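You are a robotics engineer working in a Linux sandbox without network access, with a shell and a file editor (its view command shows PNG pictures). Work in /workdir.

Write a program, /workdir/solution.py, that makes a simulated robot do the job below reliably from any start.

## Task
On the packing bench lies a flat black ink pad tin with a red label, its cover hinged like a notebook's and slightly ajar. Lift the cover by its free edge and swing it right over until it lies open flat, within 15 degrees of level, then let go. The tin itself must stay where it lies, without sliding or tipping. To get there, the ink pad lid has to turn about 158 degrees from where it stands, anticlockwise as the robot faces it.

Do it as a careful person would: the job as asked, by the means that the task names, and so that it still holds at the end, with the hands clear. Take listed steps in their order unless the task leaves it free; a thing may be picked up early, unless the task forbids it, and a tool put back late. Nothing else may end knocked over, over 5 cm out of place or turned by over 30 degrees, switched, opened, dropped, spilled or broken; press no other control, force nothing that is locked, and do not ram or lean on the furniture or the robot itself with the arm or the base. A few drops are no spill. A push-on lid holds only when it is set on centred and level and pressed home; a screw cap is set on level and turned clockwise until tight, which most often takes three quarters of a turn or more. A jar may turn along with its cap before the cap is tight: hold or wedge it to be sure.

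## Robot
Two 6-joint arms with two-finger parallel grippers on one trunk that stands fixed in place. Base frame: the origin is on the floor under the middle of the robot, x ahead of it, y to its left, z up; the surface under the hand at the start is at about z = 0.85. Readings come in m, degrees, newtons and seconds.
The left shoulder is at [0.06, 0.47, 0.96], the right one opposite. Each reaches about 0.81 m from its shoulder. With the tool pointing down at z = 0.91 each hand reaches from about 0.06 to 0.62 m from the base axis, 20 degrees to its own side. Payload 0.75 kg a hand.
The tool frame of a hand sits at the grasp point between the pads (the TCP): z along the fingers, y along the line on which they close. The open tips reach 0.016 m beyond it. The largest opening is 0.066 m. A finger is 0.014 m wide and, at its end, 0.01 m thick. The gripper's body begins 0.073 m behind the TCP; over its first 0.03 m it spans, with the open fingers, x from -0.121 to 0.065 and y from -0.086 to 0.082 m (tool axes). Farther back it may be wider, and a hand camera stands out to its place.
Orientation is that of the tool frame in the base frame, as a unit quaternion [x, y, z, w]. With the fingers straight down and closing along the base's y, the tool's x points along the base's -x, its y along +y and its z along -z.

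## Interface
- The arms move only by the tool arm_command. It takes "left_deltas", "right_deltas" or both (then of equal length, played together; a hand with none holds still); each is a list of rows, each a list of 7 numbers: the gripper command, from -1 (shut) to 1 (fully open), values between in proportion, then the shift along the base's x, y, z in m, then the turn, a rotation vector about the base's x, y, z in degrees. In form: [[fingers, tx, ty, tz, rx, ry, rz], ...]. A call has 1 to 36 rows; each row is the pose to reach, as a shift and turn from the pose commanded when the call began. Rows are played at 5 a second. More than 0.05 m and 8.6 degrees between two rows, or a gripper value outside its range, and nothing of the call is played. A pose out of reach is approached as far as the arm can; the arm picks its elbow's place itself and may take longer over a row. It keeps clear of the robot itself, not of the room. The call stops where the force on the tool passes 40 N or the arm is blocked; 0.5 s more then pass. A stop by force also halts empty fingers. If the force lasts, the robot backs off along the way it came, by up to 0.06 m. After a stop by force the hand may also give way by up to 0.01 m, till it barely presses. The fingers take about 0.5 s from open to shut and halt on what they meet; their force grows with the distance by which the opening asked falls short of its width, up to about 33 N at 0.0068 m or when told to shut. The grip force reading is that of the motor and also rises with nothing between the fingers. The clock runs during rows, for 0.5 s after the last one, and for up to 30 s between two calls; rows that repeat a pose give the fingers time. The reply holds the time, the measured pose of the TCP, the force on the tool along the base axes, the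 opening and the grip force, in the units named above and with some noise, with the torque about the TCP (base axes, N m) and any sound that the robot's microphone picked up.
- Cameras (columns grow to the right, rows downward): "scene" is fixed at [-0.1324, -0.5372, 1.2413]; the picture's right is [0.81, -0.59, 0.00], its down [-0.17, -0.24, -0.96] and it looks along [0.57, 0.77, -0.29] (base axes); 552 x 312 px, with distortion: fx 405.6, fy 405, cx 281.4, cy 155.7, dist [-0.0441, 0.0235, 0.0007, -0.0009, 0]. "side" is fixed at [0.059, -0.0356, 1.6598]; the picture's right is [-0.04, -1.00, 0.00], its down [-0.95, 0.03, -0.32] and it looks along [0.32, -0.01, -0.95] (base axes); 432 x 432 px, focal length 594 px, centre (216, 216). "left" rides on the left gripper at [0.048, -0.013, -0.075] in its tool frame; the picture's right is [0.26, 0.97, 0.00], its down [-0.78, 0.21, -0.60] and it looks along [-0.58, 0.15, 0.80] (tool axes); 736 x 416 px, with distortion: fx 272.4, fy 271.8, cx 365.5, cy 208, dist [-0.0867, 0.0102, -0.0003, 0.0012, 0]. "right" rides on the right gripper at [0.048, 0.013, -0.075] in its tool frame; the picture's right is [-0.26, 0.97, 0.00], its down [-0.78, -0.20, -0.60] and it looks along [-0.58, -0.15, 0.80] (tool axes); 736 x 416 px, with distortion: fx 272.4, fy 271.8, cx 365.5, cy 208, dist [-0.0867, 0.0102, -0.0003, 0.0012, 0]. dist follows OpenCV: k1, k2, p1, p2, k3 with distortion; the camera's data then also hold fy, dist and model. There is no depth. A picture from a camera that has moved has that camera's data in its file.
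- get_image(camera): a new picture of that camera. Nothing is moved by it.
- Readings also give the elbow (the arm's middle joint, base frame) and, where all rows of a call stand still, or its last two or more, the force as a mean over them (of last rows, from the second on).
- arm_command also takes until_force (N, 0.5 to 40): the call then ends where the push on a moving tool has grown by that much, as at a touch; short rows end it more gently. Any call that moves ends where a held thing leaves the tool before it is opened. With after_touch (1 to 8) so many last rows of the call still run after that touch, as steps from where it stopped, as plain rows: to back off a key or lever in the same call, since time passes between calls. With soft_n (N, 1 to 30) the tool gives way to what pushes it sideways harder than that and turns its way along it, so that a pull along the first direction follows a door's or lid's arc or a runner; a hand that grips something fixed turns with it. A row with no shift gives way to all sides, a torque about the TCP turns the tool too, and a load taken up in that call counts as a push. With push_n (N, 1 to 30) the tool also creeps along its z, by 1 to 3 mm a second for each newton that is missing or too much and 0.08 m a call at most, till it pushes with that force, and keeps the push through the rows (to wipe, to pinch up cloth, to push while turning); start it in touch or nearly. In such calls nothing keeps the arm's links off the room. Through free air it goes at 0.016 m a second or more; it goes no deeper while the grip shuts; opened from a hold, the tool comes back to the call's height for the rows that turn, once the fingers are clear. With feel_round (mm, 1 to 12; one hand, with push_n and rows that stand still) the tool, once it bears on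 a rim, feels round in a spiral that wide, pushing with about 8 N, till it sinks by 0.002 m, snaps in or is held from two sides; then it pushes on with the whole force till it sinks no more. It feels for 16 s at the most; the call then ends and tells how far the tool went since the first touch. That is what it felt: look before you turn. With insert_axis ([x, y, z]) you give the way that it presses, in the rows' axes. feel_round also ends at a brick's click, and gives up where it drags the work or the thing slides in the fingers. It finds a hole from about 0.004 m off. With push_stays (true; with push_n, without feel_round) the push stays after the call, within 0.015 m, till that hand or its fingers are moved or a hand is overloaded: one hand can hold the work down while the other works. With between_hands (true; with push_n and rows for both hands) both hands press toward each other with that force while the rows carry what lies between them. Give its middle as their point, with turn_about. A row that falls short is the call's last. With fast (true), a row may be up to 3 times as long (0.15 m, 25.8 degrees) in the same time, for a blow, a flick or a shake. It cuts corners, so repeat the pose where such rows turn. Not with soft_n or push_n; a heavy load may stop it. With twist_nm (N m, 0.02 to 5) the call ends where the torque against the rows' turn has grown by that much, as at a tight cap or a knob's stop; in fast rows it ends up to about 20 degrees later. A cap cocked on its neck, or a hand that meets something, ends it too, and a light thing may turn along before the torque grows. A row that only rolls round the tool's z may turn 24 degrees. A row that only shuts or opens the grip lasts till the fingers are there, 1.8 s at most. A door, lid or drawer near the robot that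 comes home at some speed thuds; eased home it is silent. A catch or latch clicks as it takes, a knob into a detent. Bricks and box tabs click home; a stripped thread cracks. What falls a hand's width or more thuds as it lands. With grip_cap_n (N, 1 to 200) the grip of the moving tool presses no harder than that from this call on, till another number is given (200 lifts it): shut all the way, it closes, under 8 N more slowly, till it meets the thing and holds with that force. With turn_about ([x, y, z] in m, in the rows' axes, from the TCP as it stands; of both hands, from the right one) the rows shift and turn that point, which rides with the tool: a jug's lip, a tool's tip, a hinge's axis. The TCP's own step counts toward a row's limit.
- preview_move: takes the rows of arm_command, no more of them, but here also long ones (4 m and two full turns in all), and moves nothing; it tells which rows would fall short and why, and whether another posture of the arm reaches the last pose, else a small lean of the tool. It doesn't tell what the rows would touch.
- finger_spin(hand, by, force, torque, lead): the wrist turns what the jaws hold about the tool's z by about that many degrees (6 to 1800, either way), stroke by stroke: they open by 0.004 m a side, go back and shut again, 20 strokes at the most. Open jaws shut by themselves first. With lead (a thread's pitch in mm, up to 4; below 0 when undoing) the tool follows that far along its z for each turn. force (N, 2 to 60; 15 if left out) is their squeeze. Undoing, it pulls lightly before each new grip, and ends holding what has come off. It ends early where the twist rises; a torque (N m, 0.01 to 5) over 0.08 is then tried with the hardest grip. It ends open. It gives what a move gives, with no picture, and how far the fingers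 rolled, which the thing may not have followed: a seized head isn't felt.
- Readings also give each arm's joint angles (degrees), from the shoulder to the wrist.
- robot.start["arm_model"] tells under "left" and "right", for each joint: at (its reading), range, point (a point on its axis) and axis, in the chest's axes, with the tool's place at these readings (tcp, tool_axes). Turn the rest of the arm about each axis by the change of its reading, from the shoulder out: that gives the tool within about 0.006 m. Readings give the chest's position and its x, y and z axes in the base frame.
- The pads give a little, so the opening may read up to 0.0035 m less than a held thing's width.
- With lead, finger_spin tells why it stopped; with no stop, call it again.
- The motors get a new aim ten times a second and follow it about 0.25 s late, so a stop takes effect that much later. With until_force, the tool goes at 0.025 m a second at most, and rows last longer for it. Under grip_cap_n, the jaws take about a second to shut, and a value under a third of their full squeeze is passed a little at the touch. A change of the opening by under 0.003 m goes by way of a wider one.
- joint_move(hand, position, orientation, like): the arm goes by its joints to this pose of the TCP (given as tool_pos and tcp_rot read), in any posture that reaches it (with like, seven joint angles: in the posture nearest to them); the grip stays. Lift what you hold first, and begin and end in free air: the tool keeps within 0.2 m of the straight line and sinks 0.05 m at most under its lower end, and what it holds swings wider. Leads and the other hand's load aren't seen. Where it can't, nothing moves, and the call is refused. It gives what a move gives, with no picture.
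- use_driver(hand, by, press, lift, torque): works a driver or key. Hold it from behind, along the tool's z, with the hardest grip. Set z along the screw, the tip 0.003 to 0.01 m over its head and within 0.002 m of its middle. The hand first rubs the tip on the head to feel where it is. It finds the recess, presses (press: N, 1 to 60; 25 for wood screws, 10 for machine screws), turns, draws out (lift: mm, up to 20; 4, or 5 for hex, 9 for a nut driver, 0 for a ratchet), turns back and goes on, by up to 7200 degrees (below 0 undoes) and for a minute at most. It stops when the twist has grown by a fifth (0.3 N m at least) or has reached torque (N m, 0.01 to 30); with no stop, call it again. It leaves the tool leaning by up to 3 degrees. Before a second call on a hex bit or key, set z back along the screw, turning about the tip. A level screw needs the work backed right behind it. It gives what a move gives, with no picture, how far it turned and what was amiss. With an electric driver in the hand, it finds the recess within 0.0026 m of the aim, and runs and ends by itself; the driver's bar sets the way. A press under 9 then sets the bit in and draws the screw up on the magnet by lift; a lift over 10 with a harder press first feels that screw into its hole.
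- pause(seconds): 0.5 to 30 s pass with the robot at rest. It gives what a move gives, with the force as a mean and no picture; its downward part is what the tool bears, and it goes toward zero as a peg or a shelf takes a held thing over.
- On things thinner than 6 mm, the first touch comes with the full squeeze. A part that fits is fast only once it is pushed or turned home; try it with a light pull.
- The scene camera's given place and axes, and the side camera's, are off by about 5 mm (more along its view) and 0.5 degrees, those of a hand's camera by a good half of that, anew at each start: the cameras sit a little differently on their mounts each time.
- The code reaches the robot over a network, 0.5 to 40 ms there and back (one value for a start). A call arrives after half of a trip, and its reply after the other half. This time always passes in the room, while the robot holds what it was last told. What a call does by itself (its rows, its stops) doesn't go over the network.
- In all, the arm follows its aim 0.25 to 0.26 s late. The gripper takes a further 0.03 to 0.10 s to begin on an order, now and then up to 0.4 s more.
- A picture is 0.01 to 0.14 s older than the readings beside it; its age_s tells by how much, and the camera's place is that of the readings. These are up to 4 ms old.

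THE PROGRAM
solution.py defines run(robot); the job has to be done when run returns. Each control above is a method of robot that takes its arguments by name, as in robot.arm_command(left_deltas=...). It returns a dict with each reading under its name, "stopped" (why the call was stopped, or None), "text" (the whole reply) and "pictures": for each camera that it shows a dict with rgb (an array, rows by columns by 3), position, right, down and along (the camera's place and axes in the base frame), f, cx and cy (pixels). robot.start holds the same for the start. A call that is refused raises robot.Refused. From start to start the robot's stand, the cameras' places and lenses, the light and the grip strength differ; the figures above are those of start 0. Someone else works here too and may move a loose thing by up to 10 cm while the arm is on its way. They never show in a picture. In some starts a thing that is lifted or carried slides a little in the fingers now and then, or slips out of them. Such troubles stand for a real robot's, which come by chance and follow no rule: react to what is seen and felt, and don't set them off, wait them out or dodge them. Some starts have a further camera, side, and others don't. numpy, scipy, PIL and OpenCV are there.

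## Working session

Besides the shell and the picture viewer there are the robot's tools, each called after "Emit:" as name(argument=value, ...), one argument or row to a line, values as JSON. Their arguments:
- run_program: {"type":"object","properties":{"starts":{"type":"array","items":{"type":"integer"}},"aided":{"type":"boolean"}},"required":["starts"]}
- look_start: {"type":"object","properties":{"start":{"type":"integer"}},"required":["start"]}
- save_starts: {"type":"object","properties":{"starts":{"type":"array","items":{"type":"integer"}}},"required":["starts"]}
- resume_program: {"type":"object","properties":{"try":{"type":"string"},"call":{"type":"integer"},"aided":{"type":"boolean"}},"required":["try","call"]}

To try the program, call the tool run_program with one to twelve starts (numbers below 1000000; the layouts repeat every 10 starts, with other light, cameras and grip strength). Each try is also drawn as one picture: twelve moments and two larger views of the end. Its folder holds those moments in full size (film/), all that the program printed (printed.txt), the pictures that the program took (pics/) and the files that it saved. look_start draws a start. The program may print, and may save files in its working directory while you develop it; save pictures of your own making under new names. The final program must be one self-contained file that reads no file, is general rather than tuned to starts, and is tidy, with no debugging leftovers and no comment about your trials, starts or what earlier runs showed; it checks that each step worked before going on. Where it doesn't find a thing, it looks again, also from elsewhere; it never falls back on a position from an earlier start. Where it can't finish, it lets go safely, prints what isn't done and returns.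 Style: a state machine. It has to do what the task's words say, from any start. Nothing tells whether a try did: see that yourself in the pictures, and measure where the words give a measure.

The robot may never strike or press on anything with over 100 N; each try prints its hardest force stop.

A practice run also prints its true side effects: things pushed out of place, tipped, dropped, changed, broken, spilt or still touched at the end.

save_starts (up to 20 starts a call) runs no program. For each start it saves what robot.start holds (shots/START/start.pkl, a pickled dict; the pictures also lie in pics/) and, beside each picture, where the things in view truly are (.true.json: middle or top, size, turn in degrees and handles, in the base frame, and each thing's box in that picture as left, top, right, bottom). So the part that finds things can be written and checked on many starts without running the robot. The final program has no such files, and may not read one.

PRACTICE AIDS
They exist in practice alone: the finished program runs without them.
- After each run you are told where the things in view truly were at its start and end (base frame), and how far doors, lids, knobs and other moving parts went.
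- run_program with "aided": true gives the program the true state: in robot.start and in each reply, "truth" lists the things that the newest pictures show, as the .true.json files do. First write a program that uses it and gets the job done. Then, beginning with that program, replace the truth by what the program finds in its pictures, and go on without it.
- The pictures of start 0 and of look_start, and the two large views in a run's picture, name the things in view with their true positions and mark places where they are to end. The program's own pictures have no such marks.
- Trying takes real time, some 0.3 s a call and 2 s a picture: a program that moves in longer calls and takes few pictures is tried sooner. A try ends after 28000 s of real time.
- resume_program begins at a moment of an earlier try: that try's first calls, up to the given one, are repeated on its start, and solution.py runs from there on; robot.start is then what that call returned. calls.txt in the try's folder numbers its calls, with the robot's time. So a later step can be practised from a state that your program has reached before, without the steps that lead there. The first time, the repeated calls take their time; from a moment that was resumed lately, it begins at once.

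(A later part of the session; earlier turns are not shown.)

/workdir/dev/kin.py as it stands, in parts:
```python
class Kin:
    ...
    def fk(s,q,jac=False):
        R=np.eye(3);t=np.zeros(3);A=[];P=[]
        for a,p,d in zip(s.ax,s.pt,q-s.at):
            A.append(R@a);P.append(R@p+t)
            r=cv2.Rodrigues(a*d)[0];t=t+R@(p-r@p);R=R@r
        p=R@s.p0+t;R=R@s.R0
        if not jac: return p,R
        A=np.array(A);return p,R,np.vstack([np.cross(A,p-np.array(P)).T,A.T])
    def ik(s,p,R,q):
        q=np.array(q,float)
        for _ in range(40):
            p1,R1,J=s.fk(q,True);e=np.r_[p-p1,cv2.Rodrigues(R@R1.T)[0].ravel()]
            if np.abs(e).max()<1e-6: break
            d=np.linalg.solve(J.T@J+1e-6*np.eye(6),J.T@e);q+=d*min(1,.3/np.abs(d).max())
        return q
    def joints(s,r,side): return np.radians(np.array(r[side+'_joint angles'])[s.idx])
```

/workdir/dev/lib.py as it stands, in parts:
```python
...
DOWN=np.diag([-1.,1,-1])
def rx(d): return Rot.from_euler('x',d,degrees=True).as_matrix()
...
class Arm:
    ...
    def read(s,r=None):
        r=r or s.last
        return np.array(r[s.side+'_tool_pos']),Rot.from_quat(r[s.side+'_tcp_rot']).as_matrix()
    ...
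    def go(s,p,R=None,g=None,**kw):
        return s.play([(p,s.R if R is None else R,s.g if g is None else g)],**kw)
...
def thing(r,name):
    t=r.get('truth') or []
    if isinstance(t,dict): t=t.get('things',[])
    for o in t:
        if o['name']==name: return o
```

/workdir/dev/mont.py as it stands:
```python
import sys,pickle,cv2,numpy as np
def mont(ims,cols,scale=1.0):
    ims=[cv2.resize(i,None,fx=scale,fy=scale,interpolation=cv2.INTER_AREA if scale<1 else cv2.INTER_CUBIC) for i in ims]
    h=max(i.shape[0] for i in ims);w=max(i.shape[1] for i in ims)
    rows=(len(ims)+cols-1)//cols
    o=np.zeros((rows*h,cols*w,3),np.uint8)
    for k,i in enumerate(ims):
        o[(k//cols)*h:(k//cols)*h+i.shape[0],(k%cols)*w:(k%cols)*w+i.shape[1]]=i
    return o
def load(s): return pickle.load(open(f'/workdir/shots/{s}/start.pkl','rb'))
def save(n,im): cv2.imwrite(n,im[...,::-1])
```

```bash
cd /workdir/dev; python3 -c "import matplotlib; print(matplotlib.__version__)"; cat > an3.py <<'E'
exec(open('lib.py').read());exec(open('kin.py').read())
np.set_printoptions(precision=2,suppress=True,linewidth=170)
for s in (2,3,4):
    st,L=pickle.load(open(f'../runs/004_start{s}/log.pkl','rb'));K=Kin(st,'right')
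    print('start',s,np.degrees(L[0][0]))
    for q,p,R,r in L[:(61 if s==2 else 31)][::(1 if s==2 else 2)]:
        qj=K.joints(r,'right');qm=K.ik(np.array(r['right_tool_pos']),Rot.from_quat(r['right_tcp_rot']).as_matrix(),qj)
        print('%5.1f'%np.degrees(q-L[0][0])[0],'meas',np.degrees(qm-L[0][0]),'cmd-meas',np.degrees(q-qm),'model',(K.fk(qj)[0]-r['right_tool_pos'])*1000)
E
python3 an3.py
```

```text
start 2 [ 32.94   9.99 114.66  72.34  46.21 -16.88]
  0.0 meas [-0.09 -1.02  0.11  0.12 -0.14  0.53] cmd-meas [ 0.09  1.02 -0.11 -0.12  0.14 -0.53] model [ 0.21 -0.16 -0.07]
  0.5 meas [ 0.24 -0.69  1.08  1.03 -0.19  0.18] cmd-meas [ 0.26  1.19 -0.58 -0.53  0.69  0.32] model [-0.28  0.16  0.18]
  1.0 meas [ 0.83 -0.08  1.31  1.07  0.48  0.96] cmd-meas [ 0.17  1.08 -0.31 -0.07  0.52  0.04] model [-0.26  0.19 -0.62]
  1.5 meas [1.35 0.42 1.87 1.95 1.04 1.47] cmd-meas [ 0.15  1.08 -0.37 -0.45  0.46  0.03] model [-0.03  0.1   0.05]
  2.0 meas [2.   0.66 2.77 2.78 1.12 1.87] cmd-meas [-0.    1.34 -0.77 -0.78  0.88  0.13] model [-0.15 -0.27  0.26]
  2.5 meas [2.26 1.32 3.   3.14 1.91 2.19] cmd-meas [ 0.24  1.18 -0.5  -0.64  0.59  0.31] model [0.24 0.06 0.22]
  3.0 meas [2.83 1.76 3.34 3.24 2.47 3.11] cmd-meas [ 0.17  1.24 -0.34 -0.24  0.53 -0.11] model [-0.21  0.19  0.46]
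  3.5 meas [3.61 2.11 4.01 3.95 2.56 3.9 ] cmd-meas [-0.11  1.39 -0.51 -0.45  0.94 -0.4 ] model [0.59 0.02 0.46]
  3.5 meas [3.68 2.18 4.1  3.98 2.5  3.97] cmd-meas [-0.18  1.32 -0.6  -0.48  1.   -0.47] model [0.17 0.27 0.38]
  3.0 meas [3.32 2.24 4.05 3.38 2.61 3.5 ] cmd-meas [-0.32  0.76 -1.05 -0.38  0.39 -0.5 ] model [-0.08  0.33  0.43]
  2.5 meas [2.75 2.23 3.95 3.29 2.1  2.69] cmd-meas [-0.25  0.27 -1.45 -0.79  0.4  -0.19] model [-0.25  0.2  -0.29]
  2.0 meas [2.28 2.23 3.84 3.27 1.52 1.89] cmd-meas [-0.28 -0.23 -1.84 -1.27  0.48  0.11] model [ 0.25  0.05 -0.16]
  1.5 meas [1.83 2.25 2.93 2.22 1.06 1.85] cmd-meas [-0.33 -0.75 -1.43 -0.72  0.44 -0.35] model [ 0.25 -0.45 -0.57]
  1.0 meas [1.31 1.95 2.41 1.92 0.7  1.13] cmd-meas [-0.31 -0.95 -1.41 -0.92  0.3  -0.13] model [ 0.26 -0.28 -0.51]
  0.5 meas [0.66 1.54 1.64 1.06 0.31 0.87] cmd-meas [-0.16 -1.04 -1.14 -0.56  0.19 -0.37] model [-0.06 -0.15 -0.01]
  0.0 meas [-0.04  1.23  0.94  0.57  0.17  0.3 ] cmd-meas [ 0.04 -1.23 -0.94 -0.57 -0.17 -0.3 ] model [-0.09 -0.2  -0.29]
 -0.5 meas [-0.54  0.67  0.59  0.14 -0.53 -0.3 ] cmd-meas [ 0.04 -1.17 -1.09 -0.64  0.03 -0.2 ] model [-0.01 -0.12 -0.36]
 -1.0 meas [-1.01  0.11  0.02 -0.73 -0.91 -0.55] cmd-meas [ 0.01 -1.11 -1.02 -0.27 -0.09 -0.45] model [ 0.14 -0.09  0.04]
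 -1.5 meas [-1.46 -0.13 -0.54 -0.6  -1.36 -1.5 ] cmd-meas [-0.04 -1.37 -0.96 -0.9  -0.14 -0.  ] model [-0.23  0.13 -0.24]
 -2.0 meas [-1.81 -0.9  -0.93 -1.27 -1.98 -1.65] cmd-meas [-0.19 -1.1  -1.07 -0.73 -0.02 -0.35] model [-0.02 -0.31 -0.17]
 -2.5 meas [-2.31 -1.29 -1.55 -1.94 -2.43 -1.94] cmd-meas [-0.19 -1.21 -0.95 -0.56 -0.07 -0.56] model [ 0.18 -0.13  0.12]
 -3.0 meas [-2.77 -1.6  -1.8  -1.88 -3.31 -3.7 ] cmd-meas [-0.23 -1.4  -1.2  -1.12  0.31  0.7 ] model [ 0.31 -0.28  0.26]
 -3.5 meas [-3.3  -2.08 -2.57 -2.72 -3.57 -3.58] cmd-meas [-0.2  -1.42 -0.93 -0.78  0.07  0.08] model [ 0.06 -0.14  0.23]
 -3.5 meas [-3.36 -2.09 -2.7  -2.7  -3.48 -3.69] cmd-meas [-0.14 -1.41 -0.8  -0.8  -0.02  0.19] model [-0.14  0.09 -0.14]
 -3.0 meas [-3.29 -2.17 -2.63 -2.33 -3.31 -3.17] cmd-meas [ 0.29 -0.83 -0.37 -0.67  0.31  0.17] model [ 0.08 -0.2   0.38]
 -2.5 meas [-2.66 -2.24 -2.33 -2.05 -3.02 -2.32] cmd-meas [ 0.16 -0.26 -0.17 -0.45  0.52 -0.18] model [ 0.66 -0.28  0.04]
 -2.0 meas [-2.26 -2.21 -1.57 -1.32 -2.42 -2.12] cmd-meas [ 0.26  0.21 -0.43 -0.68  0.42  0.12] model [ 0.13 -0.01 -0.28]
 -1.5 meas [-1.81 -2.28 -0.96 -0.63 -1.99 -1.96] cmd-meas [ 0.31  0.78 -0.54 -0.87  0.49  0.46] model [ 0.26 -0.02 -0.28]
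 -1.0 meas [-1.21 -2.13 -0.64 -0.63 -1.49 -1.04] cmd-meas [ 0.21  1.13 -0.36 -0.37  0.49  0.04] model [ 0.34 -0.14 -0.2 ]
 -0.5 meas [-0.93 -1.51 -0.11  0.17 -0.62 -0.8 ] cmd-meas [ 0.43  1.01 -0.39 -0.67  0.12  0.3 ] model [ 0.06 -0.39  0.05]
  0.0 meas [-0.24 -1.19  0.29  0.22 -0.36  0.05] cmd-meas [ 0.24  1.19 -0.29 -0.22  0.36 -0.05] model [-0.01 -0.11 -0.24]
  0.5 meas [-0.   -1.13  0.49 -0.29  0.49 -0.02] cmd-meas [ 0.5   0.63  0.01 -0.21  0.01 -0.48] model [-0.16  0.34  0.41]
  1.0 meas [ 0.74 -1.17  1.11 -0.63  0.57 -0.51] cmd-meas [ 0.26  0.17 -0.11 -0.37  0.43 -0.49] model [0.15 0.4  0.75]
  1.5 meas [ 1.1  -1.2   1.52 -0.83  1.37 -1.19] cmd-meas [ 0.4  -0.3  -0.02 -0.67  0.13 -0.31] model [0.25 0.03 0.23]
  2.0 meas [ 1.68 -1.18  1.8  -1.7   1.83 -1.62] cmd-meas [ 0.32 -0.82  0.2  -0.3   0.17 -0.38] model [ 0.05 -0.11  0.22]
  2.5 meas [ 2.23 -1.4   2.34 -2.36  2.34 -1.99] cmd-meas [ 0.27 -1.1   0.16 -0.14  0.16 -0.51] model [ 0.01  0.15 -0.03]
  3.0 meas [ 2.66 -2.    3.01 -2.31  2.77 -2.58] cmd-meas [ 0.34 -1.   -0.01 -0.69  0.23 -0.42] model [0.09 0.01 0.08]
  3.5 meas [ 3.13 -2.29  3.32 -3.1   3.52 -3.06] cmd-meas [ 0.37 -1.21  0.18 -0.4  -0.02 -0.44] model [-0.19 -0.02 -0.23]
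  3.5 meas [ 3.19 -2.46  3.45 -3.26  3.46 -3.15] cmd-meas [ 0.31 -1.04  0.05 -0.24  0.04 -0.35] model [-0.21 -0.21  0.01]
  3.0 meas [ 2.83 -2.49  3.55 -2.3   3.24 -3.25] cmd-meas [ 0.17 -0.51 -0.55 -0.7  -0.24  0.25] model [-0.01  0.09 -0.04]
  2.5 meas [ 2.32 -2.51  3.54 -1.82  2.78 -3.18] cmd-meas [ 0.18  0.01 -1.04 -0.68 -0.28  0.68] model [ 0.67 -0.19  0.16]
  2.0 meas [ 2.   -2.52  2.91 -1.6   2.14 -2.17] cmd-meas [ 0.    0.52 -0.91 -0.4  -0.14  0.17] model [ 0.01 -0.01  0.21]
  1.5 meas [ 1.52 -2.38  2.57 -0.97  1.43 -1.47] cmd-meas [-0.02  0.88 -1.07 -0.53  0.07 -0.03] model [ 0.4  -0.19  0.14]
  1.0 meas [ 1.18 -2.04  2.01 -0.9   0.93 -0.6 ] cmd-meas [-0.18  1.04 -1.01 -0.1   0.07 -0.4 ] model [0.25 0.22 0.23]
  0.5 meas [ 0.59 -1.55  1.8   0.25  0.29 -0.61] cmd-meas [-0.09  1.05 -1.3  -0.75  0.21  0.11] model [ 0.06 -0.06 -0.22]
  0.0 meas [ 0.2  -0.88  0.93  0.17 -0.21  0.06] cmd-meas [-0.2   0.88 -0.93 -0.17  0.21 -0.06] model [-0.06 -0.04  0.33]
 -0.5 meas [-0.33 -0.46  0.63  1.18 -0.64  0.14] cmd-meas [-0.17  0.96 -1.13 -0.68  0.14  0.36] model [ 0.28 -0.19  0.05]
 -1.0 meas [-0.74 -0.05  0.26  1.41 -1.46  0.92] cmd-meas [-0.26  1.05 -1.26 -0.41  0.46  0.08] model [0.32 0.07 0.5 ]
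 -1.5 meas [-1.32  0.57 -0.41  2.09 -1.78  1.2 ] cmd-meas [-0.18  0.93 -1.09 -0.59  0.28  0.3 ] model [-0.23 -0.09 -0.38]
 -2.0 meas [-1.56  1.02 -1.    2.25 -2.35  2.16] cmd-meas [-0.44  0.98 -1.   -0.25  0.35 -0.16] model [-0.08  0.21  0.32]
 -2.5 meas [-2.39  1.42 -1.26  3.03 -2.58  2.21] cmd-meas [-0.11  1.08 -1.24 -0.53  0.08  0.29] model [-0.2   0.29  0.07]
 -3.0 meas [-2.77  1.86 -1.73  3.29 -3.51  2.98] cmd-meas [-0.23  1.14 -1.27 -0.29  0.51  0.02] model [-0.37  0.28 -0.16]
 -3.5 meas [-3.44  2.47 -2.28  3.98 -3.53  3.15] cmd-meas [-0.06  1.03 -1.22 -0.48  0.03  0.35] model [-0.12 -0.2  -0.  ]
 -3.5 meas [-3.47  2.48 -2.34  4.15 -3.67  3.18] cmd-meas [-0.03  1.02 -1.16 -0.65  0.17  0.32] model [-0.28  0.05 -0.51]
 -3.0 meas [-3.07  2.41 -2.29  3.69 -3.83  3.24] cmd-meas [ 0.07  0.59 -0.71 -0.69  0.83 -0.24] model [ 0.05 -0.19 -0.56]
 -2.5 meas [-2.69  2.47 -2.22  3.18 -3.01  2.83] cmd-meas [ 0.19  0.03 -0.28 -0.68  0.51 -0.33] model [-0.15  0.37 -0.09]
 -2.0 meas [-1.94  2.49 -1.39  3.23 -2.84  1.69] cmd-meas [-0.06 -0.49 -0.61 -1.23  0.84  0.31] model [0.17 0.11 0.18]
 -1.5 meas [-1.56  2.47 -1.06  2.59 -2.15  1.5 ] cmd-meas [ 0.06 -0.97 -0.44 -1.09  0.65  0.  ] model [0.11 0.16 0.61]
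 -1.0 meas [-1.05  1.92 -0.34  2.16 -1.84  1.03] cmd-meas [ 0.05 -0.92 -0.66 -1.16  0.84 -0.03] model [-0.12  0.21  0.5 ]
 -0.5 meas [-0.63  1.5  -0.03  1.32 -1.12  0.45] cmd-meas [ 0.13 -1.   -0.47 -0.82  0.62  0.05] model [0.17 0.11 0.22]
  0.0 meas [-0.02  0.94  0.6   0.69 -0.74  0.2 ] cmd-meas [ 0.02 -0.94 -0.6  -0.69  0.74 -0.2 ] model [-0.16 -0.25 -0.02]
start 3 [ 25.65   6.12 120.13  71.08  51.35 -21.37]
  0.0 meas [-0.26 -0.92  0.31  0.08  0.32  0.26] cmd-meas [ 0.26  0.92 -0.31 -0.08 -0.32 -0.26] model [-0.17 -0.25  0.14]
  1.0 meas [ 0.51 -0.04  1.46  1.64  0.78  0.5 ] cmd-meas [ 0.49  1.04 -0.46 -0.64  0.22  0.5 ] model [0.18 0.18 0.03]
  2.0 meas [1.61 0.61 2.76 2.49 1.41 1.83] cmd-meas [ 0.39  1.39 -0.76 -0.49  0.59  0.17] model [-0.56  0.64  0.16]
  3.0 meas [2.71 1.57 3.84 3.69 2.33 2.57] cmd-meas [ 0.29  1.43 -0.84 -0.69  0.67  0.43] model [-0.48  0.01 -0.34]
  3.5 meas [3.23 2.15 4.32 3.9  2.93 3.18] cmd-meas [ 0.27  1.35 -0.82 -0.4   0.57  0.32] model [-0.44 -0.04 -0.14]
  2.5 meas [2.65 2.21 4.11 3.06 2.37 2.83] cmd-meas [-0.15  0.29 -1.61 -0.56  0.13 -0.33] model [-0.35  0.29 -0.16]
  1.5 meas [1.55 1.94 3.14 2.13 1.31 1.95] cmd-meas [-0.05 -0.44 -1.64 -0.63  0.19 -0.45] model [-0.24 -0.11 -0.37]
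  0.5 meas [0.58 1.16 1.98 1.16 0.34 0.54] cmd-meas [-0.08 -0.66 -1.48 -0.66  0.16 -0.04] model [-0.25 -0.26 -0.44]
 -0.5 meas [-0.37  0.28  1.22  0.94 -0.68 -1.1 ] cmd-meas [-0.13 -0.78 -1.72 -1.44  0.18  0.6 ] model [-0.14 -0.12 -0.12]
 -1.5 meas [-1.34 -0.55 -0.08 -0.38 -1.48 -1.6 ] cmd-meas [-0.16 -0.95 -1.42 -1.12 -0.02  0.1 ] model [-0.17 -0.03 -0.28]
 -2.5 meas [-2.36 -1.52 -1.15 -1.62 -2.4  -2.48] cmd-meas [-0.14 -0.98 -1.35 -0.88 -0.1  -0.02] model [-0.2   0.07 -0.28]
 -3.5 meas [-3.62 -2.62 -1.81 -2.05 -3.17 -4.44] cmd-meas [ 0.12 -0.88 -1.69 -1.45 -0.33  0.94] model [-0.37  0.41  0.03]
 -3.0 meas [-3.42 -2.72 -1.99 -2.26 -3.19 -3.83] cmd-meas [ 0.42 -0.28 -1.01 -0.74  0.19  0.83] model [ 0.26 -0.14 -0.01]
 -2.0 meas [-2.43 -2.72 -1.49 -1.24 -2.18 -2.57] cmd-meas [ 0.43  0.72 -0.51 -0.76  0.18  0.57] model [-0.08  0.41  0.07]
 -1.0 meas [-1.19 -2.3  -0.39 -0.63 -1.59 -1.15] cmd-meas [ 0.19  1.3  -0.61 -0.37  0.59  0.15] model [-0.09  0.38 -0.21]
  0.0 meas [-0.3  -1.02  0.58  0.68 -0.37 -0.8 ] cmd-meas [ 0.3   1.02 -0.58 -0.68  0.37  0.8 ] model [-0.28  0.21  0.44]
start 4 [ 39.15  14.65 107.77  71.94  41.97 -11.56]
  0.0 meas [-0.09 -1.17  0.46  0.47  0.19  0.05] cmd-meas [ 0.09  1.17 -0.46 -0.47 -0.19 -0.05] model [ 0.08  0.25 -0.06]
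  1.0 meas [ 0.8  -0.23  1.07  0.91  0.72  1.38] cmd-meas [ 0.2   1.23 -0.07  0.09  0.28 -0.38] model [-0.28  0.3   0.29]
  2.0 meas [1.77 0.59 2.34 1.9  1.51 2.6 ] cmd-meas [ 0.23  1.41 -0.34  0.1   0.49 -0.6 ] model [0.04 0.51 0.62]
  3.0 meas [2.73 1.7  3.55 3.3  2.46 2.92] cmd-meas [ 0.27  1.3  -0.55 -0.3   0.54  0.08] model [0.07 0.25 0.59]
  3.5 meas [3.36 2.36 3.99 3.77 2.93 3.42] cmd-meas [ 0.14  1.14 -0.49 -0.27  0.57  0.08] model [0.31 0.5  0.19]
  2.5 meas [2.6  2.36 3.94 3.08 2.16 2.75] cmd-meas [-0.1   0.14 -1.44 -0.58  0.34 -0.25] model [0.47 0.35 0.35]
  1.5 meas [1.67 2.44 2.61 2.33 1.44 1.61] cmd-meas [-0.17 -0.94 -1.11 -0.83  0.06 -0.11] model [0.78 0.02 0.07]
  0.5 meas [0.71 1.49 1.41 0.64 0.46 1.31] cmd-meas [-0.21 -0.99 -0.91 -0.14  0.04 -0.81] model [0.17 0.46 0.74]
 -0.5 meas [-0.4   0.69  0.62  0.04 -0.48 -0.42] cmd-meas [-0.1  -1.19 -1.12 -0.54 -0.02 -0.08] model [-0.08  0.23  0.21]
 -1.5 meas [-1.1  -0.45 -0.4  -1.2  -1.6  -0.73] cmd-meas [-0.4  -1.05 -1.1  -0.3   0.1  -0.77] model [0.52 0.05 0.5 ]
 -2.5 meas [-2.53 -1.22 -1.48 -1.9  -2.14 -2.33] cmd-meas [ 0.03 -1.28 -1.02 -0.6  -0.36 -0.17] model [ 0.57  0.08 -0.13]
 -3.5 meas [-3.41 -2.17 -2.7  -3.08 -3.42 -3.29] cmd-meas [-0.09 -1.33 -0.8  -0.42 -0.08 -0.21] model [0.05 0.11 0.34]
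 -3.0 meas [-3.34 -2.32 -2.89 -2.97 -3.24 -2.7 ] cmd-meas [ 0.34 -0.68 -0.11 -0.03  0.24 -0.3 ] model [ 0.06 -0.08  0.16]
 -2.0 meas [-2.23 -2.41 -1.63 -1.48 -2.41 -2.  ] cmd-meas [ 0.23  0.41 -0.37 -0.52  0.41  0.  ] model [0.46 0.13 0.06]
 -1.0 meas [-1.13 -1.99 -0.83 -0.82 -1.36 -0.57] cmd-meas [ 0.13  0.99 -0.17 -0.18  0.36 -0.43] model [0.29 0.31 0.46]
  0.0 meas [-0.12 -1.22  0.48  0.5  -0.54  0.01] cmd-meas [ 0.12  1.22 -0.48 -0.5   0.54 -0.01] model [0.45 0.14 0.91]Traceback (most recent call last):
  File "<string>", line 1, in <module>
    import matplotlib; print(matplotlib.__version__)
    ^^^^^^^^^^^^^^^^^
ModuleNotFoundError: No module named 'matplotlib'
```

```bash
cd /workdir/dev; cat > an3b.py <<'E'
exec(open('lib.py').read());exec(open('kin.py').read())
from scipy.optimize import least_squares
np.set_printoptions(precision=2,suppress=True,linewidth=170)
tip=np.array([0,-.033,.016])
for s in (2,3,4):
    st,L=pickle.load(open(f'../runs/004_start{s}/log.pkl','rb'));K=Kin(st,'right')
    M=[(np.array(r['right_tool_pos']),Rot.from_quat(r['right_tcp_rot']).as_matrix()) for *_,r in L]
    def res(x,w=.03):
        mid,half=np.radians(x[:6]),np.radians(np.abs(x[6:]));qm=L[0][0]-mid-half;o=[]
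        for (q,*_),(p,R) in zip(L,M):
            qm=np.clip(qm,q-mid-half,q-mid+half);p1,R1=K.fk(qm)
            o.append(np.r_[(p+R@tip-p1-R1@tip)*1000,Rot.from_matrix(R@R1.T).as_rotvec()*1000*w])
        return np.array(o)
    r=least_squares(lambda x:res(x)[1:].ravel(),[0,0,-.7,-.5,.2,0,.2,1.1,.4,.1,.2,.2])
    print(s,r.x);e=res(r.x,.0573);print(e.std(0))
    if s==2: print(e[:32])
E
python3 an3b.py
```

```text
2 [ 0.07 -0.09 -0.56 -0.35  0.1  -0.25  0.21  1.05  0.45  0.16  0.07  0.13]
[0.98 0.59 1.11 0.17 0.17 0.18]
[[-1.46  0.92  0.37 -0.    0.27  0.01]
 [ 0.12 -1.06 -0.7  -0.05 -0.3  -0.34]
 [-0.22 -0.51 -0.78 -0.23 -0.31 -0.  ]
 [-0.64  0.14 -0.3   0.01 -0.06 -0.17]
 [-1.64 -0.02 -0.41  0.   -0.1  -0.48]
 [ 0.11 -0.42 -0.06  0.09 -0.25 -0.33]
 [-0.21 -0.25  0.52 -0.07 -0.24 -0.19]
 [-1.32  0.65  0.59 -0.14 -0.12 -0.51]
 [-2.02  0.58 -0.37 -0.25  0.04 -0.55]
 [-1.87 -1.03 -0.76 -0.31 -0.05 -0.07]
 [-1.04 -0.54  0.04 -0.02 -0.13 -0.23]
 [-2.44 -0.86 -1.22  0.06  0.11 -0.39]
 [-1.46 -0.25 -0.15 -0.09 -0.06 -0.22]
 [-1.58  0.14 -0.26  0.07 -0.   -0.13]
 [-0.05 -0.31  0.05 -0.03 -0.06 -0.13]
 [ 0.71 -0.5   0.03  0.09  0.09 -0.02]
 [ 0.85 -0.97 -0.39  0.03 -0.   -0.15]
 [ 0.31 -1.17 -0.11 -0.12  0.    0.04]
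 [ 0.45  0.36 -0.61  0.22  0.11  0.04]
 [-0.7   0.58  0.43  0.16  0.12 -0.01]
 [-0.53  0.61 -0.05  0.07  0.23  0.01]
 [ 0.27  0.71 -2.2   0.03 -0.37  0.18]
 [ 0.4   0.95 -1.23  0.03 -0.11  0.16]
 [ 1.1   1.02 -0.22  0.12 -0.26  0.22]
 [ 1.47  0.93  0.26  0.27 -0.06 -0.2 ]
 [ 0.35  0.64 -0.94  0.03  0.13 -0.34]
 [-0.35 -0.19 -2.33  0.04  0.28 -0.3 ]
 [-0.02 -0.49 -2.05  0.12  0.08 -0.32]
 [-0.15 -0.28 -0.   -0.   -0.16 -0.2 ]
 [-0.06 -0.75 -0.28  0.22  0.08 -0.14]
 [-0.18 -0.38  0.67 -0.   -0.19 -0.1 ]
 [ 1.32 -1.2   1.57 -0.01 -0.22  0.01]]
3 [ 0.22  0.01 -0.83 -0.6  -0.12  0.15  0.26  0.89  0.48  0.15  0.11  0.09]
[0.69 0.58 0.59 0.15 0.18 0.18]
4 [ 0.03  0.05 -0.74 -0.4   0.26 -0.17  0.21  1.02  0.42  0.05  0.09  0.2 ]
[0.92 0.63 0.98 0.15 0.17 0.17]
```

```bash
cd /workdir; cat > dev/e4.py <<'E'
def run(robot):
    piv=np.array(thing(robot.start,'ink pad lid')['pivot'])
    a=Arm(robot,'right');b=Arm(robot,'left')
    r=b.go([0.3,0.42,1.10])
    log=[]
    r=a.go([.24,-.27,1.0],DOWN)
    r=a.go([.24,-.27,.90],DOWN,hold=2)
    for g in (1,.5,0,-.5,1):
        a.go(a.p,g=g,hold=4);log.append((a.last,robot.get_image(camera='right')))
    a.go([.24,-.27,1.0])
    L2=[]
    for d,R in [([-0.07,-.03,.11],DOWN),([-0.03,-.12,.10],rx(35)@DOWN),([-0.02,-.11,.06],rx(55)@DOWN),([0,-.095,.055],rx(60)@DOWN)]:
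        a.go(piv+d,R,hold=2,step=.015);L2.append((a.last,robot.get_image(camera='right')))
    pickle.dump((robot.start,log,L2),open('log.pkl','wb'))
E
cat dev/lib.py dev/kin.py dev/e4.py > solution.py
```

```text
(no output)
```

Emit:
run_program(
  starts=[0,1,5,6],
  aided=true,
)

```text
start 0: the program ran to its end; ended at 25 s after 22 calls; force stops 0; side effects: none; picture: runs/005_start0/film.png
truly, at the start (base frame, m): ink pad lid middle [0.36, -0.098, 0.877], turned to 17.4 degrees (shut 0.0, open 175.0); red ink pad middle [0.36, -0.098, 0.857], turned 0.0 degrees; pink tampon box middle [0.555, 0.16, 0.9], turned -87.0 degrees; pink tampon box middle [0.57, 0.0, 0.9], turned -99.0 degrees; scale power switch middle [0.489, -0.362, 0.872], turned to -9.0 degrees (shut -9.0, open 9.0); yellow pad pack middle [0.69, 0.14, 0.904], turned -95.0 degrees; yellow pad pack middle [0.64, 0.32, 0.904], turned -76.0 degrees; blue liner pack middle [0.71, -0.04, 0.891], turned -86.0 degrees; bench scale middle [0.575, -0.42, 0.859], turned -90.0 degrees
truly, at the end (base frame, m): ink pad lid middle [0.36, -0.098, 0.877], turned to 17.4 degrees (shut 0.0, open 175.0); red ink pad middle [0.36, -0.098, 0.857], turned 0.0 degrees; pink tampon box middle [0.57, 0.0, 0.9], turned -99.0 degrees; bench scale middle [0.575, -0.42, 0.859], turned -90.0 degrees; pink tampon box middle [0.555, 0.16, 0.9], turned -87.0 degrees; blue liner pack middle [0.71, -0.04, 0.891], turned -86.0 degrees; yellow pad pack middle [0.64, 0.32, 0.904], turned -76.0 degrees; yellow pad pack middle [0.69, 0.14, 0.904], turned -95.0 degrees
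truly, parts that move: ink pad lid turns from 0 (shut) to 175 (open) degrees: 17.4 at the start, 17.4 to 17.4 on the way, 17.4 at the end; scale power switch turns from -9 (shut) to 9 (open) degrees: -9 at the start, -9 to -9 on the way, -9 at the end; bench scale tare button slides from 0 (shut) to 2 (open) mm: -0 at the start, -0 to -0 on the way, -0 at the end

start 1: the program ran to its end; ended at 26 s after 22 calls; force stops 0; side effects: none; picture: runs/005_start1/film.png
truly, at the start (base frame, m): ink pad lid middle [0.36, 0.002, 0.877], turned to 17.4 degrees (shut 0.0, open 175.0); red ink pad middle [0.36, 0.002, 0.857], turned 0.0 degrees; pink tampon box middle [0.555, 0.26, 0.9], turned -87.0 degrees; pink tampon box middle [0.57, 0.1, 0.9], turned -99.0 degrees; yellow pad pack middle [0.69, 0.24, 0.904], turned -95.0 degrees; yellow pad pack middle [0.64, 0.42, 0.904], turned -76.0 degrees; bench scale middle [0.575, -0.32, 0.859], turned -90.0 degrees; blue liner pack middle [0.71, 0.06, 0.891], turned -86.0 degrees
truly, at the end (base frame, m): ink pad lid middle [0.36, 0.002, 0.877], turned to 17.4 degrees (shut 0.0, open 175.0); red ink pad middle [0.36, 0.002, 0.857], turned 0.0 degrees; pink tampon box middle [0.57, 0.1, 0.9], turned -99.0 degrees; bench scale middle [0.575, -0.32, 0.859], turned -90.0 degrees; blue liner pack middle [0.71, 0.06, 0.891], turned -86.0 degrees; pink tampon box middle [0.555, 0.26, 0.9], turned -87.0 degrees; yellow pad pack middle [0.64, 0.42, 0.904], turned -76.0 degrees; yellow pad pack middle [0.69, 0.24, 0.904], turned -95.0 degrees; reader power switch middle [0.823, -0.08, 0.888], turned to -9.0 degrees (shut -9.0, open 9.0)
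truly, parts that move: ink pad lid turns from 0 (shut) to 175 (open) degrees: 17.4 at the start, 17.4 to 17.4 on the way, 17.4 at the end; scale power switch turns from -9 (shut) to 9 (open) degrees: -9 at the start, -9 to -9 on the way, -9 at the end; bench scale tare button slides from 0 (shut) to 2 (open) mm: -0 at the start, -0 to -0 on the way, -0 at the end; reader power switch turns from -9 (shut) to 9 (open) degrees: -9 at the start, -9 to -9 on the way, -9 at the end

start 5: the program ran to its end; ended at 26 s after 22 calls; force stops 0; side effects: none; picture: runs/005_start5/film.png
truly, at the start (base frame, m): ink pad lid middle [0.36, -0.048, 0.877], turned to 17.4 degrees (shut 0.0, open 175.0); red ink pad middle [0.36, -0.048, 0.857], turned 0.0 degrees; scale power switch middle [0.489, -0.312, 0.872], turned to -9.0 degrees (shut -9.0, open 9.0); pink tampon box middle [0.57, 0.05, 0.9], turned -99.0 degrees; pink tampon box middle [0.555, 0.21, 0.9], turned -87.0 degrees; bench scale middle [0.575, -0.37, 0.859], turned -90.0 degrees; blue liner pack middle [0.71, 0.01, 0.891], turned -86.0 degrees
truly, at the end (base frame, m): ink pad lid middle [0.36, -0.048, 0.877], turned to 17.4 degrees (shut 0.0, open 175.0); red ink pad middle [0.36, -0.048, 0.857], turned 0.0 degrees; scale power switch middle [0.489, -0.312, 0.872], turned to -9.0 degrees (shut -9.0, open 9.0); pink tampon box middle [0.57, 0.05, 0.9], turned -99.0 degrees; bench scale middle [0.575, -0.37, 0.859], turned -90.0 degrees; pink tampon box middle [0.555, 0.21, 0.9], turned -87.0 degrees; blue liner pack middle [0.71, 0.01, 0.891], turned -86.0 degrees; yellow pad pack middle [0.64, 0.37, 0.904], turned -76.0 degrees
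truly, parts that move: ink pad lid turns from 0 (shut) to 175 (open) degrees: 17.4 at the start, 17.4 to 17.4 on the way, 17.4 at the end; scale power switch turns from -9 (shut) to 9 (open) degrees: -9 at the start, -9 to -9 on the way, -9 at the end; bench scale tare button slides from 0 (shut) to 2 (open) mm: -0 at the start, -0 to -0 on the way, -0 at the end

start 6: the program ran to its end; ended at 26 s after 22 calls; force stops 0; side effects: none; picture: runs/005_start6/film.png
truly, at the start (base frame, m): ink pad lid middle [0.36, -0.098, 0.877], turned to 17.4 degrees (shut 0.0, open 175.0); scale power switch middle [0.489, -0.362, 0.872], turned to -9.0 degrees (shut -9.0, open 9.0); red ink pad middle [0.36, -0.098, 0.857], turned 0.0 degrees; bench scale middle [0.575, -0.42, 0.859], turned -90.0 degrees; pink tampon box middle [0.57, 0.0, 0.9], turned -99.0 degrees; pink tampon box middle [0.555, 0.16, 0.9], turned -87.0 degrees; goods-in card middle [0.555, -0.605, 0.85], turned -87.0 degrees; printer power switch middle [0.79, -0.37, 0.929], turned to -9.0 degrees (shut -9.0, open 9.0); blue liner pack middle [0.71, -0.04, 0.891], turned -86.0 degrees; print key middle [0.788, -0.446, 0.928], slid to -0.0 (shut 0.0, open 0.003); yellow pad pack middle [0.69, 0.14, 0.904], turned -95.0 degrees; printer lid latch middle [0.81, -0.41, 0.937], slid to -0.0 (shut 0.0, open 0.007)
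truly, at the end (base frame, m): ink pad lid middle [0.36, -0.098, 0.877], turned to 17.4 degrees (shut 0.0, open 175.0); red ink pad middle [0.36, -0.098, 0.857], turned 0.0 degrees; scale power switch middle [0.489, -0.362, 0.872], turned to -9.0 degrees (shut -9.0, open 9.0); pink tampon box middle [0.57, 0.0, 0.9], turned -99.0 degrees; bench scale middle [0.575, -0.42, 0.859], turned -90.0 degrees; blue liner pack middle [0.71, -0.04, 0.891], turned -86.0 degrees; pink tampon box middle [0.555, 0.16, 0.9], turned -87.0 degrees; yellow pad pack middle [0.64, 0.32, 0.904], turned -76.0 degrees; yellow pad pack middle [0.69, 0.14, 0.904], turned -95.0 degrees
truly, parts that move: ink pad lid turns from 0 (shut) to 175 (open) degrees: 17.4 at the start, 17.4 to 17.4 on the way, 17.4 at the end; scale power switch turns from -9 (shut) to 9 (open) degrees: -9 at the start, -9 to -9 on the way, -9 at the end; printer power switch turns from -9 (shut) to 9 (open) degrees: -9 at the start, -9 to -9 on the way, -9 at the end; print key slides from 0 (shut) to 3 (open) mm: -0 at the start, -0 to -0 on the way, -0 at the end; printer lid latch slides from 0 (shut) to 7 (open) mm: -0 at the start, -0 to -0 on the way, -0 at the end; bench scale tare button slides from 0 (shut) to 2 (open) mm: -0 at the start, -0 to -0 on the way, -0 at the end
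```

```bash
cd /workdir/dev; python3 -c "
from mont import *
g=lambda im:(255*(im/255.)**0.55).astype(np.uint8)
st,L,L2=pickle.load(open('../runs/005_start1/log.pkl','rb'))
save('m.png',mont([g(L[i][1]['pictures']['right']['rgb'][90:330,180:580]) for i in (0,1,2,3)],2,2.2))
ims=[]
for s in (0,1,5,6):
    st,L,L2=pickle.load(open(f'../runs/005_start{s}/log.pkl','rb'))
    print([l[0]['right_grip_width'] for l in L],[L[0][1]['pictures']['right'][k] for k in ('f','fy','cx','cy','dist')])
    ims+=[l[1]['pictures']['right']['rgb'] for l in L2]
save('m2.png',mont(ims,4,.62))
"
```

```text
[0.0657, 0.0502, 0.0331, 0.016, 0.0657] [272.4, 271.8, 365.5, 208.0, array([-0.0867,  0.0102, -0.0003,  0.0012,  0.    ])]
[0.0659, 0.0502, 0.0333, 0.0171, 0.0663] [272.4, 271.8, 365.5, 208.0, array([-0.0867,  0.0102, -0.0003,  0.0012,  0.    ])]
[0.0656, 0.05, 0.0331, 0.016, 0.0659] [272.4, 271.8, 365.5, 208.0, array([-0.0867,  0.0102, -0.0003,  0.0012,  0.    ])]
[0.0658, 0.0499, 0.0328, 0.0158, 0.0658] [272.4, 271.8, 365.5, 208.0, array([-0.0867,  0.0102, -0.0003,  0.0012,  0.    ])]
```

View /workdir/dev/m.png

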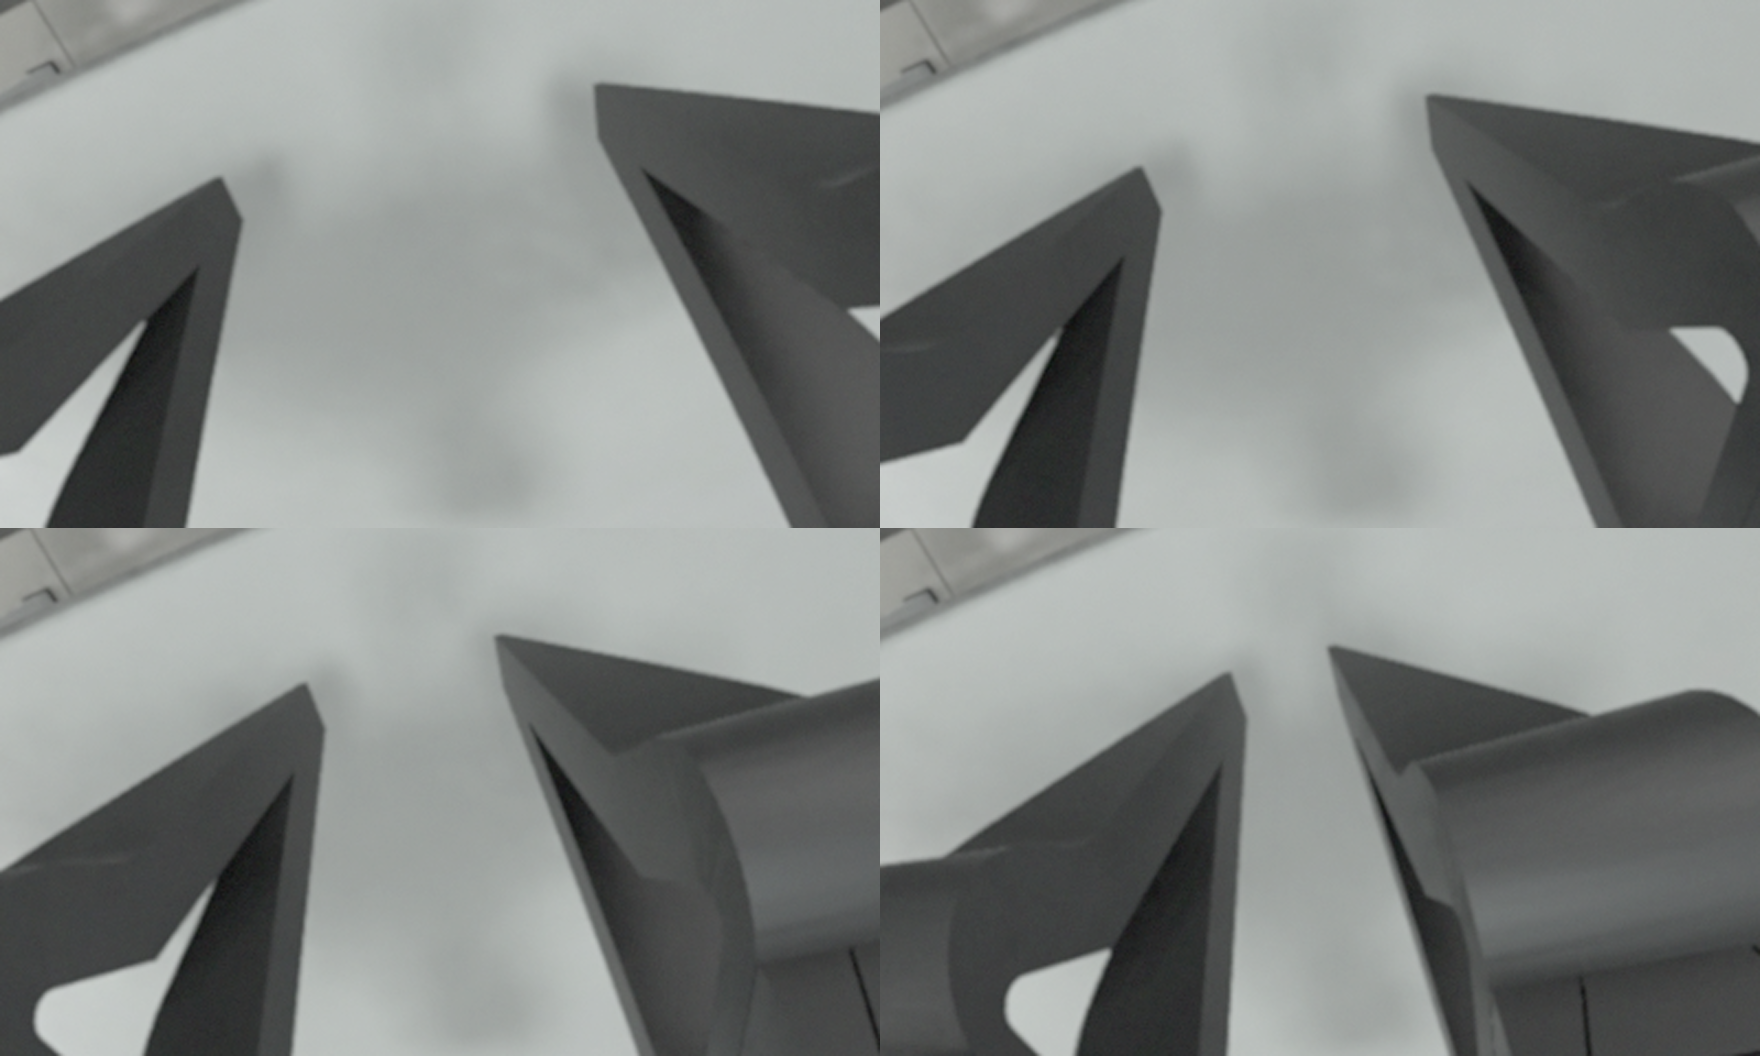

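View /workdir/dev/m2.png

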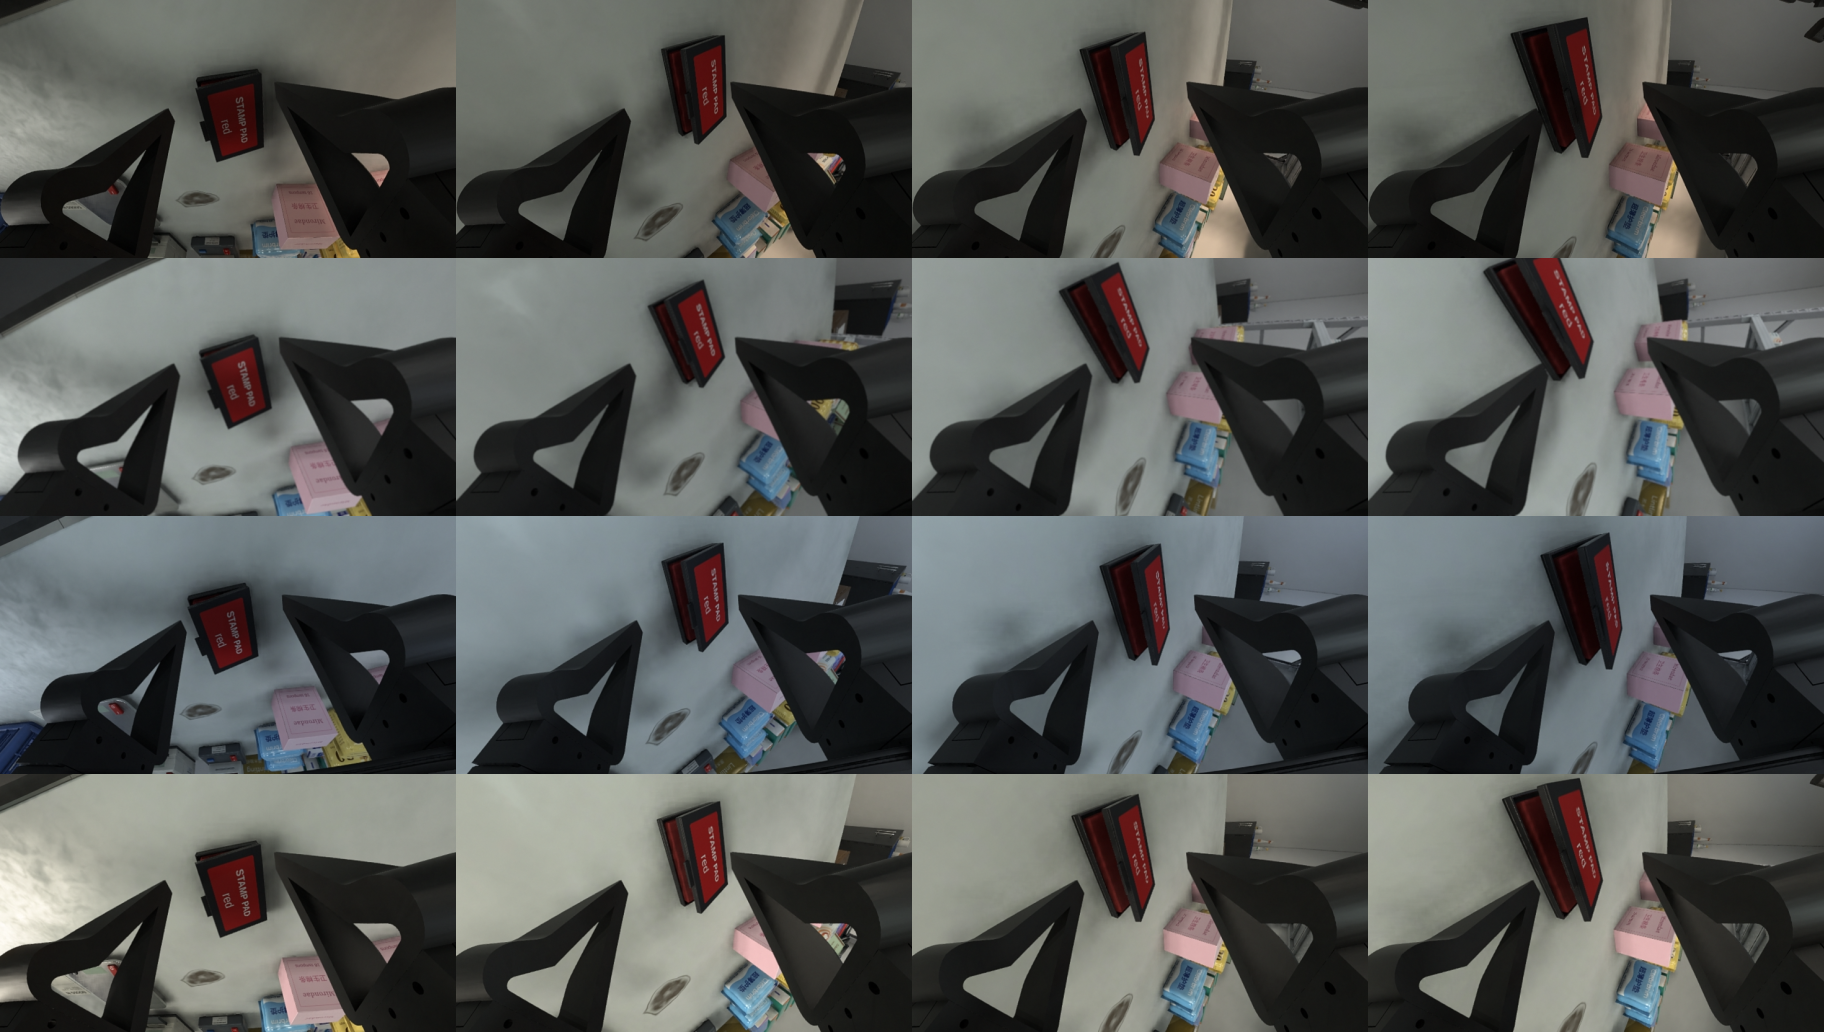

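```bash
cd /workdir/dev; cat > fing.py <<'E'
from mont import *
from lib import *
from scipy.optimize import least_squares
from scipy.ndimage import map_coordinates, gaussian_filter1d
np.set_printoptions(precision=2,suppress=True,linewidth=170)
def project(pic,Q):
    k1,k2,p1,p2,k3=pic.get('dist',np.zeros(5))
    x,y=Q[:,0]/Q[:,2],Q[:,1]/Q[:,2];r2=x*x+y*y;g=1+r2*(k1+r2*(k2+r2*k3))
    return np.c_[pic['f']*(x*g+2*p1*x*y+p2*(r2+2*x*x))+pic['cx'],pic.get('fy',pic['f'])*(y*g+p1*(r2+2*y*y)+2*p2*x*y)+pic['cy']]
def find(im,uv,nrm,reach):
    t=np.arange(-reach-2,reach+2.01,.5)
    P=uv[:,None]+nrm[:,None]*t[None,:,None]
    prof=map_coordinates(im,[P[...,1],P[...,0]],order=1,mode='nearest')
    d=gaussian_filter1d(prof,1.5,axis=1,order=1)*2
    k=4+np.argmax(d[:,4:-4],1);i=np.arange(len(k))
    a,b,c=d[i,k-1],d[i,k],d[i,k+1]
    off=t[k]+.5*np.clip(.5*(a-c)/np.minimum(a-2*b+c,-1e-6),-1,1)
    return uv+nrm*off[:,None],b
names='a zt t b c u'.split();g0=np.array([.005,.016,.001,.02,.015,.02])
def segs(g,w):
    a,zt,t,b,c,u=g;S=[]
    for s in(-1,1):
        y=s*w/2
        S+=[([a,y,zt],[-a,y,zt],s),([-a,y,zt],[-b,y,-.02],s),([c,y+s*u,-.02],[a,y+s*t,zt],s)]
    return S
def samples(g,w):
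    P=[];D=[];sg=[]
    for k,(A,B,s) in enumerate(segs(g,w)):
        A,B=np.array(A),np.array(B);f=np.linspace(.2,.8,10) if k%3==0 else (np.linspace(.05,.9,16) if k%3==1 else np.linspace(.3,.95,16))
        P.append(A+f[:,None]*(B-A));D.append(np.tile((B-A)/np.linalg.norm(B-A),(len(f),1)));sg+=[s]*len(f)
    return np.vstack(P),np.vstack(D),np.array(sg)
if __name__=='__main__':
    data=[]
    for k,s in enumerate((0,1,5,6)):
        st,L,L2=pickle.load(open(f'../runs/005_start{s}/log.pkl','rb'))
        for r,q in L:
            pic=q['pictures']['right'];R=Rot.from_quat(r['right_tcp_rot']).as_matrix();p=np.array(r['right_tool_pos'])
            C=np.array([pic['right'],pic['down'],pic['along']])@R;c=R.T@(pic['position']-p)
            data.append((k,pic,C,c,r['right_grip_width']))
    Cm=Rot.from_matrix(np.array([d[2] for d in data])).mean().as_matrix();cm=np.mean([d[3] for d in data],0)
    print(Cm.round(4).tolist(),cm*1000,np.std([d[3] for d in data],0)*1000)
    def uvs(x,j):
        k,pic,C,c,w=data[j];m=x[6+6*k:12+6*k];P,D,sg=samples(x[:6],w+x[30+j])
        T=lambda P:project(pic,(P-cm-m[:3])@(Cm@Rot.from_rotvec(m[3:]).as_matrix().T).T)
        uv=T(P);t=T(P+D*1e-4)-uv;t/=np.linalg.norm(t,axis=1)[:,None]
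        return uv,np.c_[-t[:,1],t[:,0]]*sg[:,None]
    x=np.r_[g0,np.zeros(24+len(data))]
    for reach in (16,12,8,4,2,2):
        O=[]
        for j,d in enumerate(data):
            uv,n=uvs(x,j);o,s=find(d[1]['rgb'][...,1].astype(float),uv,n,reach);O.append((o,n,s>4))
        def res(x):
            o=[((uvs(x,j)[0]-O[j][0])*O[j][1]).sum(1)*O[j][2] for j in range(len(data))]
            m=x[6:30].reshape(4,6)
            return np.concatenate(o+[(m[:,:3]/.002).ravel(),(m[:,3:]/.004).ravel(),x[30:]/.0002])
        r=least_squares(res,x,loss='soft_l1',f_scale=.5,x_scale=1e-3);x=r.x
        print(reach,x[:6]*1000,np.median(np.abs(r.fun)),np.mean([o[2].mean() for o in O]))
    m=x[6:30].reshape(4,6);print(m[:,:3]*1000,np.degrees(m[:,3:]),x[30:]*1000)
    ims=[]
    for j in (0,2,5,8):
        im=cv2.resize(data[j][1]['rgb'][90:330,180:580],None,fx=2,fy=2)
        for u in uvs(x,j)[0]: cv2.circle(im,tuple(int(v) for v in ((u-[180,90]+.5)*2-.5)),1,(255,0,0),-1)
        ims.append(im)
    save('m.png',mont(ims,2))
E
python3 fing.py
```

```text
[[-0.2562, 0.9666, -0.0007], [-0.7756, -0.206, -0.5967], [-0.5769, -0.1523, 0.8025]] [ 48.23  12.74 -74.6 ] [0.2  0.14 0.14]
16 [ 4.43 35.44 -1.03 15.99 18.27 17.43] 0.4317620195050518 0.9297619047619048
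12 [ 5.37 18.71 -0.19  8.87 13.76 13.93] 0.3075134664588346 1.0
8 [ 5.16 16.86  0.31 10.22 13.74 12.97] 0.22817060359197086 1.0
4 [ 5.17 19.43  0.28 10.57 14.28 13.86] 0.21371426024034842 1.0
2 [ 5.16 18.68  0.35 10.48 14.03 13.8 ] 0.21489130566024045 0.9922619047619048
2 [ 5.16 19.12  0.37 10.55 14.12 13.97] 0.20857492676205916 0.9922619047619048
[[-2.43 -0.59  1.37]
 [-2.22 -2.67 -1.42]
 [-0.5  -4.82 -5.03]
 [-4.86 -0.58  3.25]] [[-1.73 -0.02 -0.82]
 [-1.25  0.02 -0.53]
 [-0.99  0.03 -0.12]
 [-1.96 -0.27 -0.64]] [ 0.06 -0.08  0.39  0.77 -0.3   0.01  0.09  0.35  0.89 -0.35  0.01  0.03  0.32  0.82 -0.44 -0.06  0.13  0.71  1.   -0.45]
```

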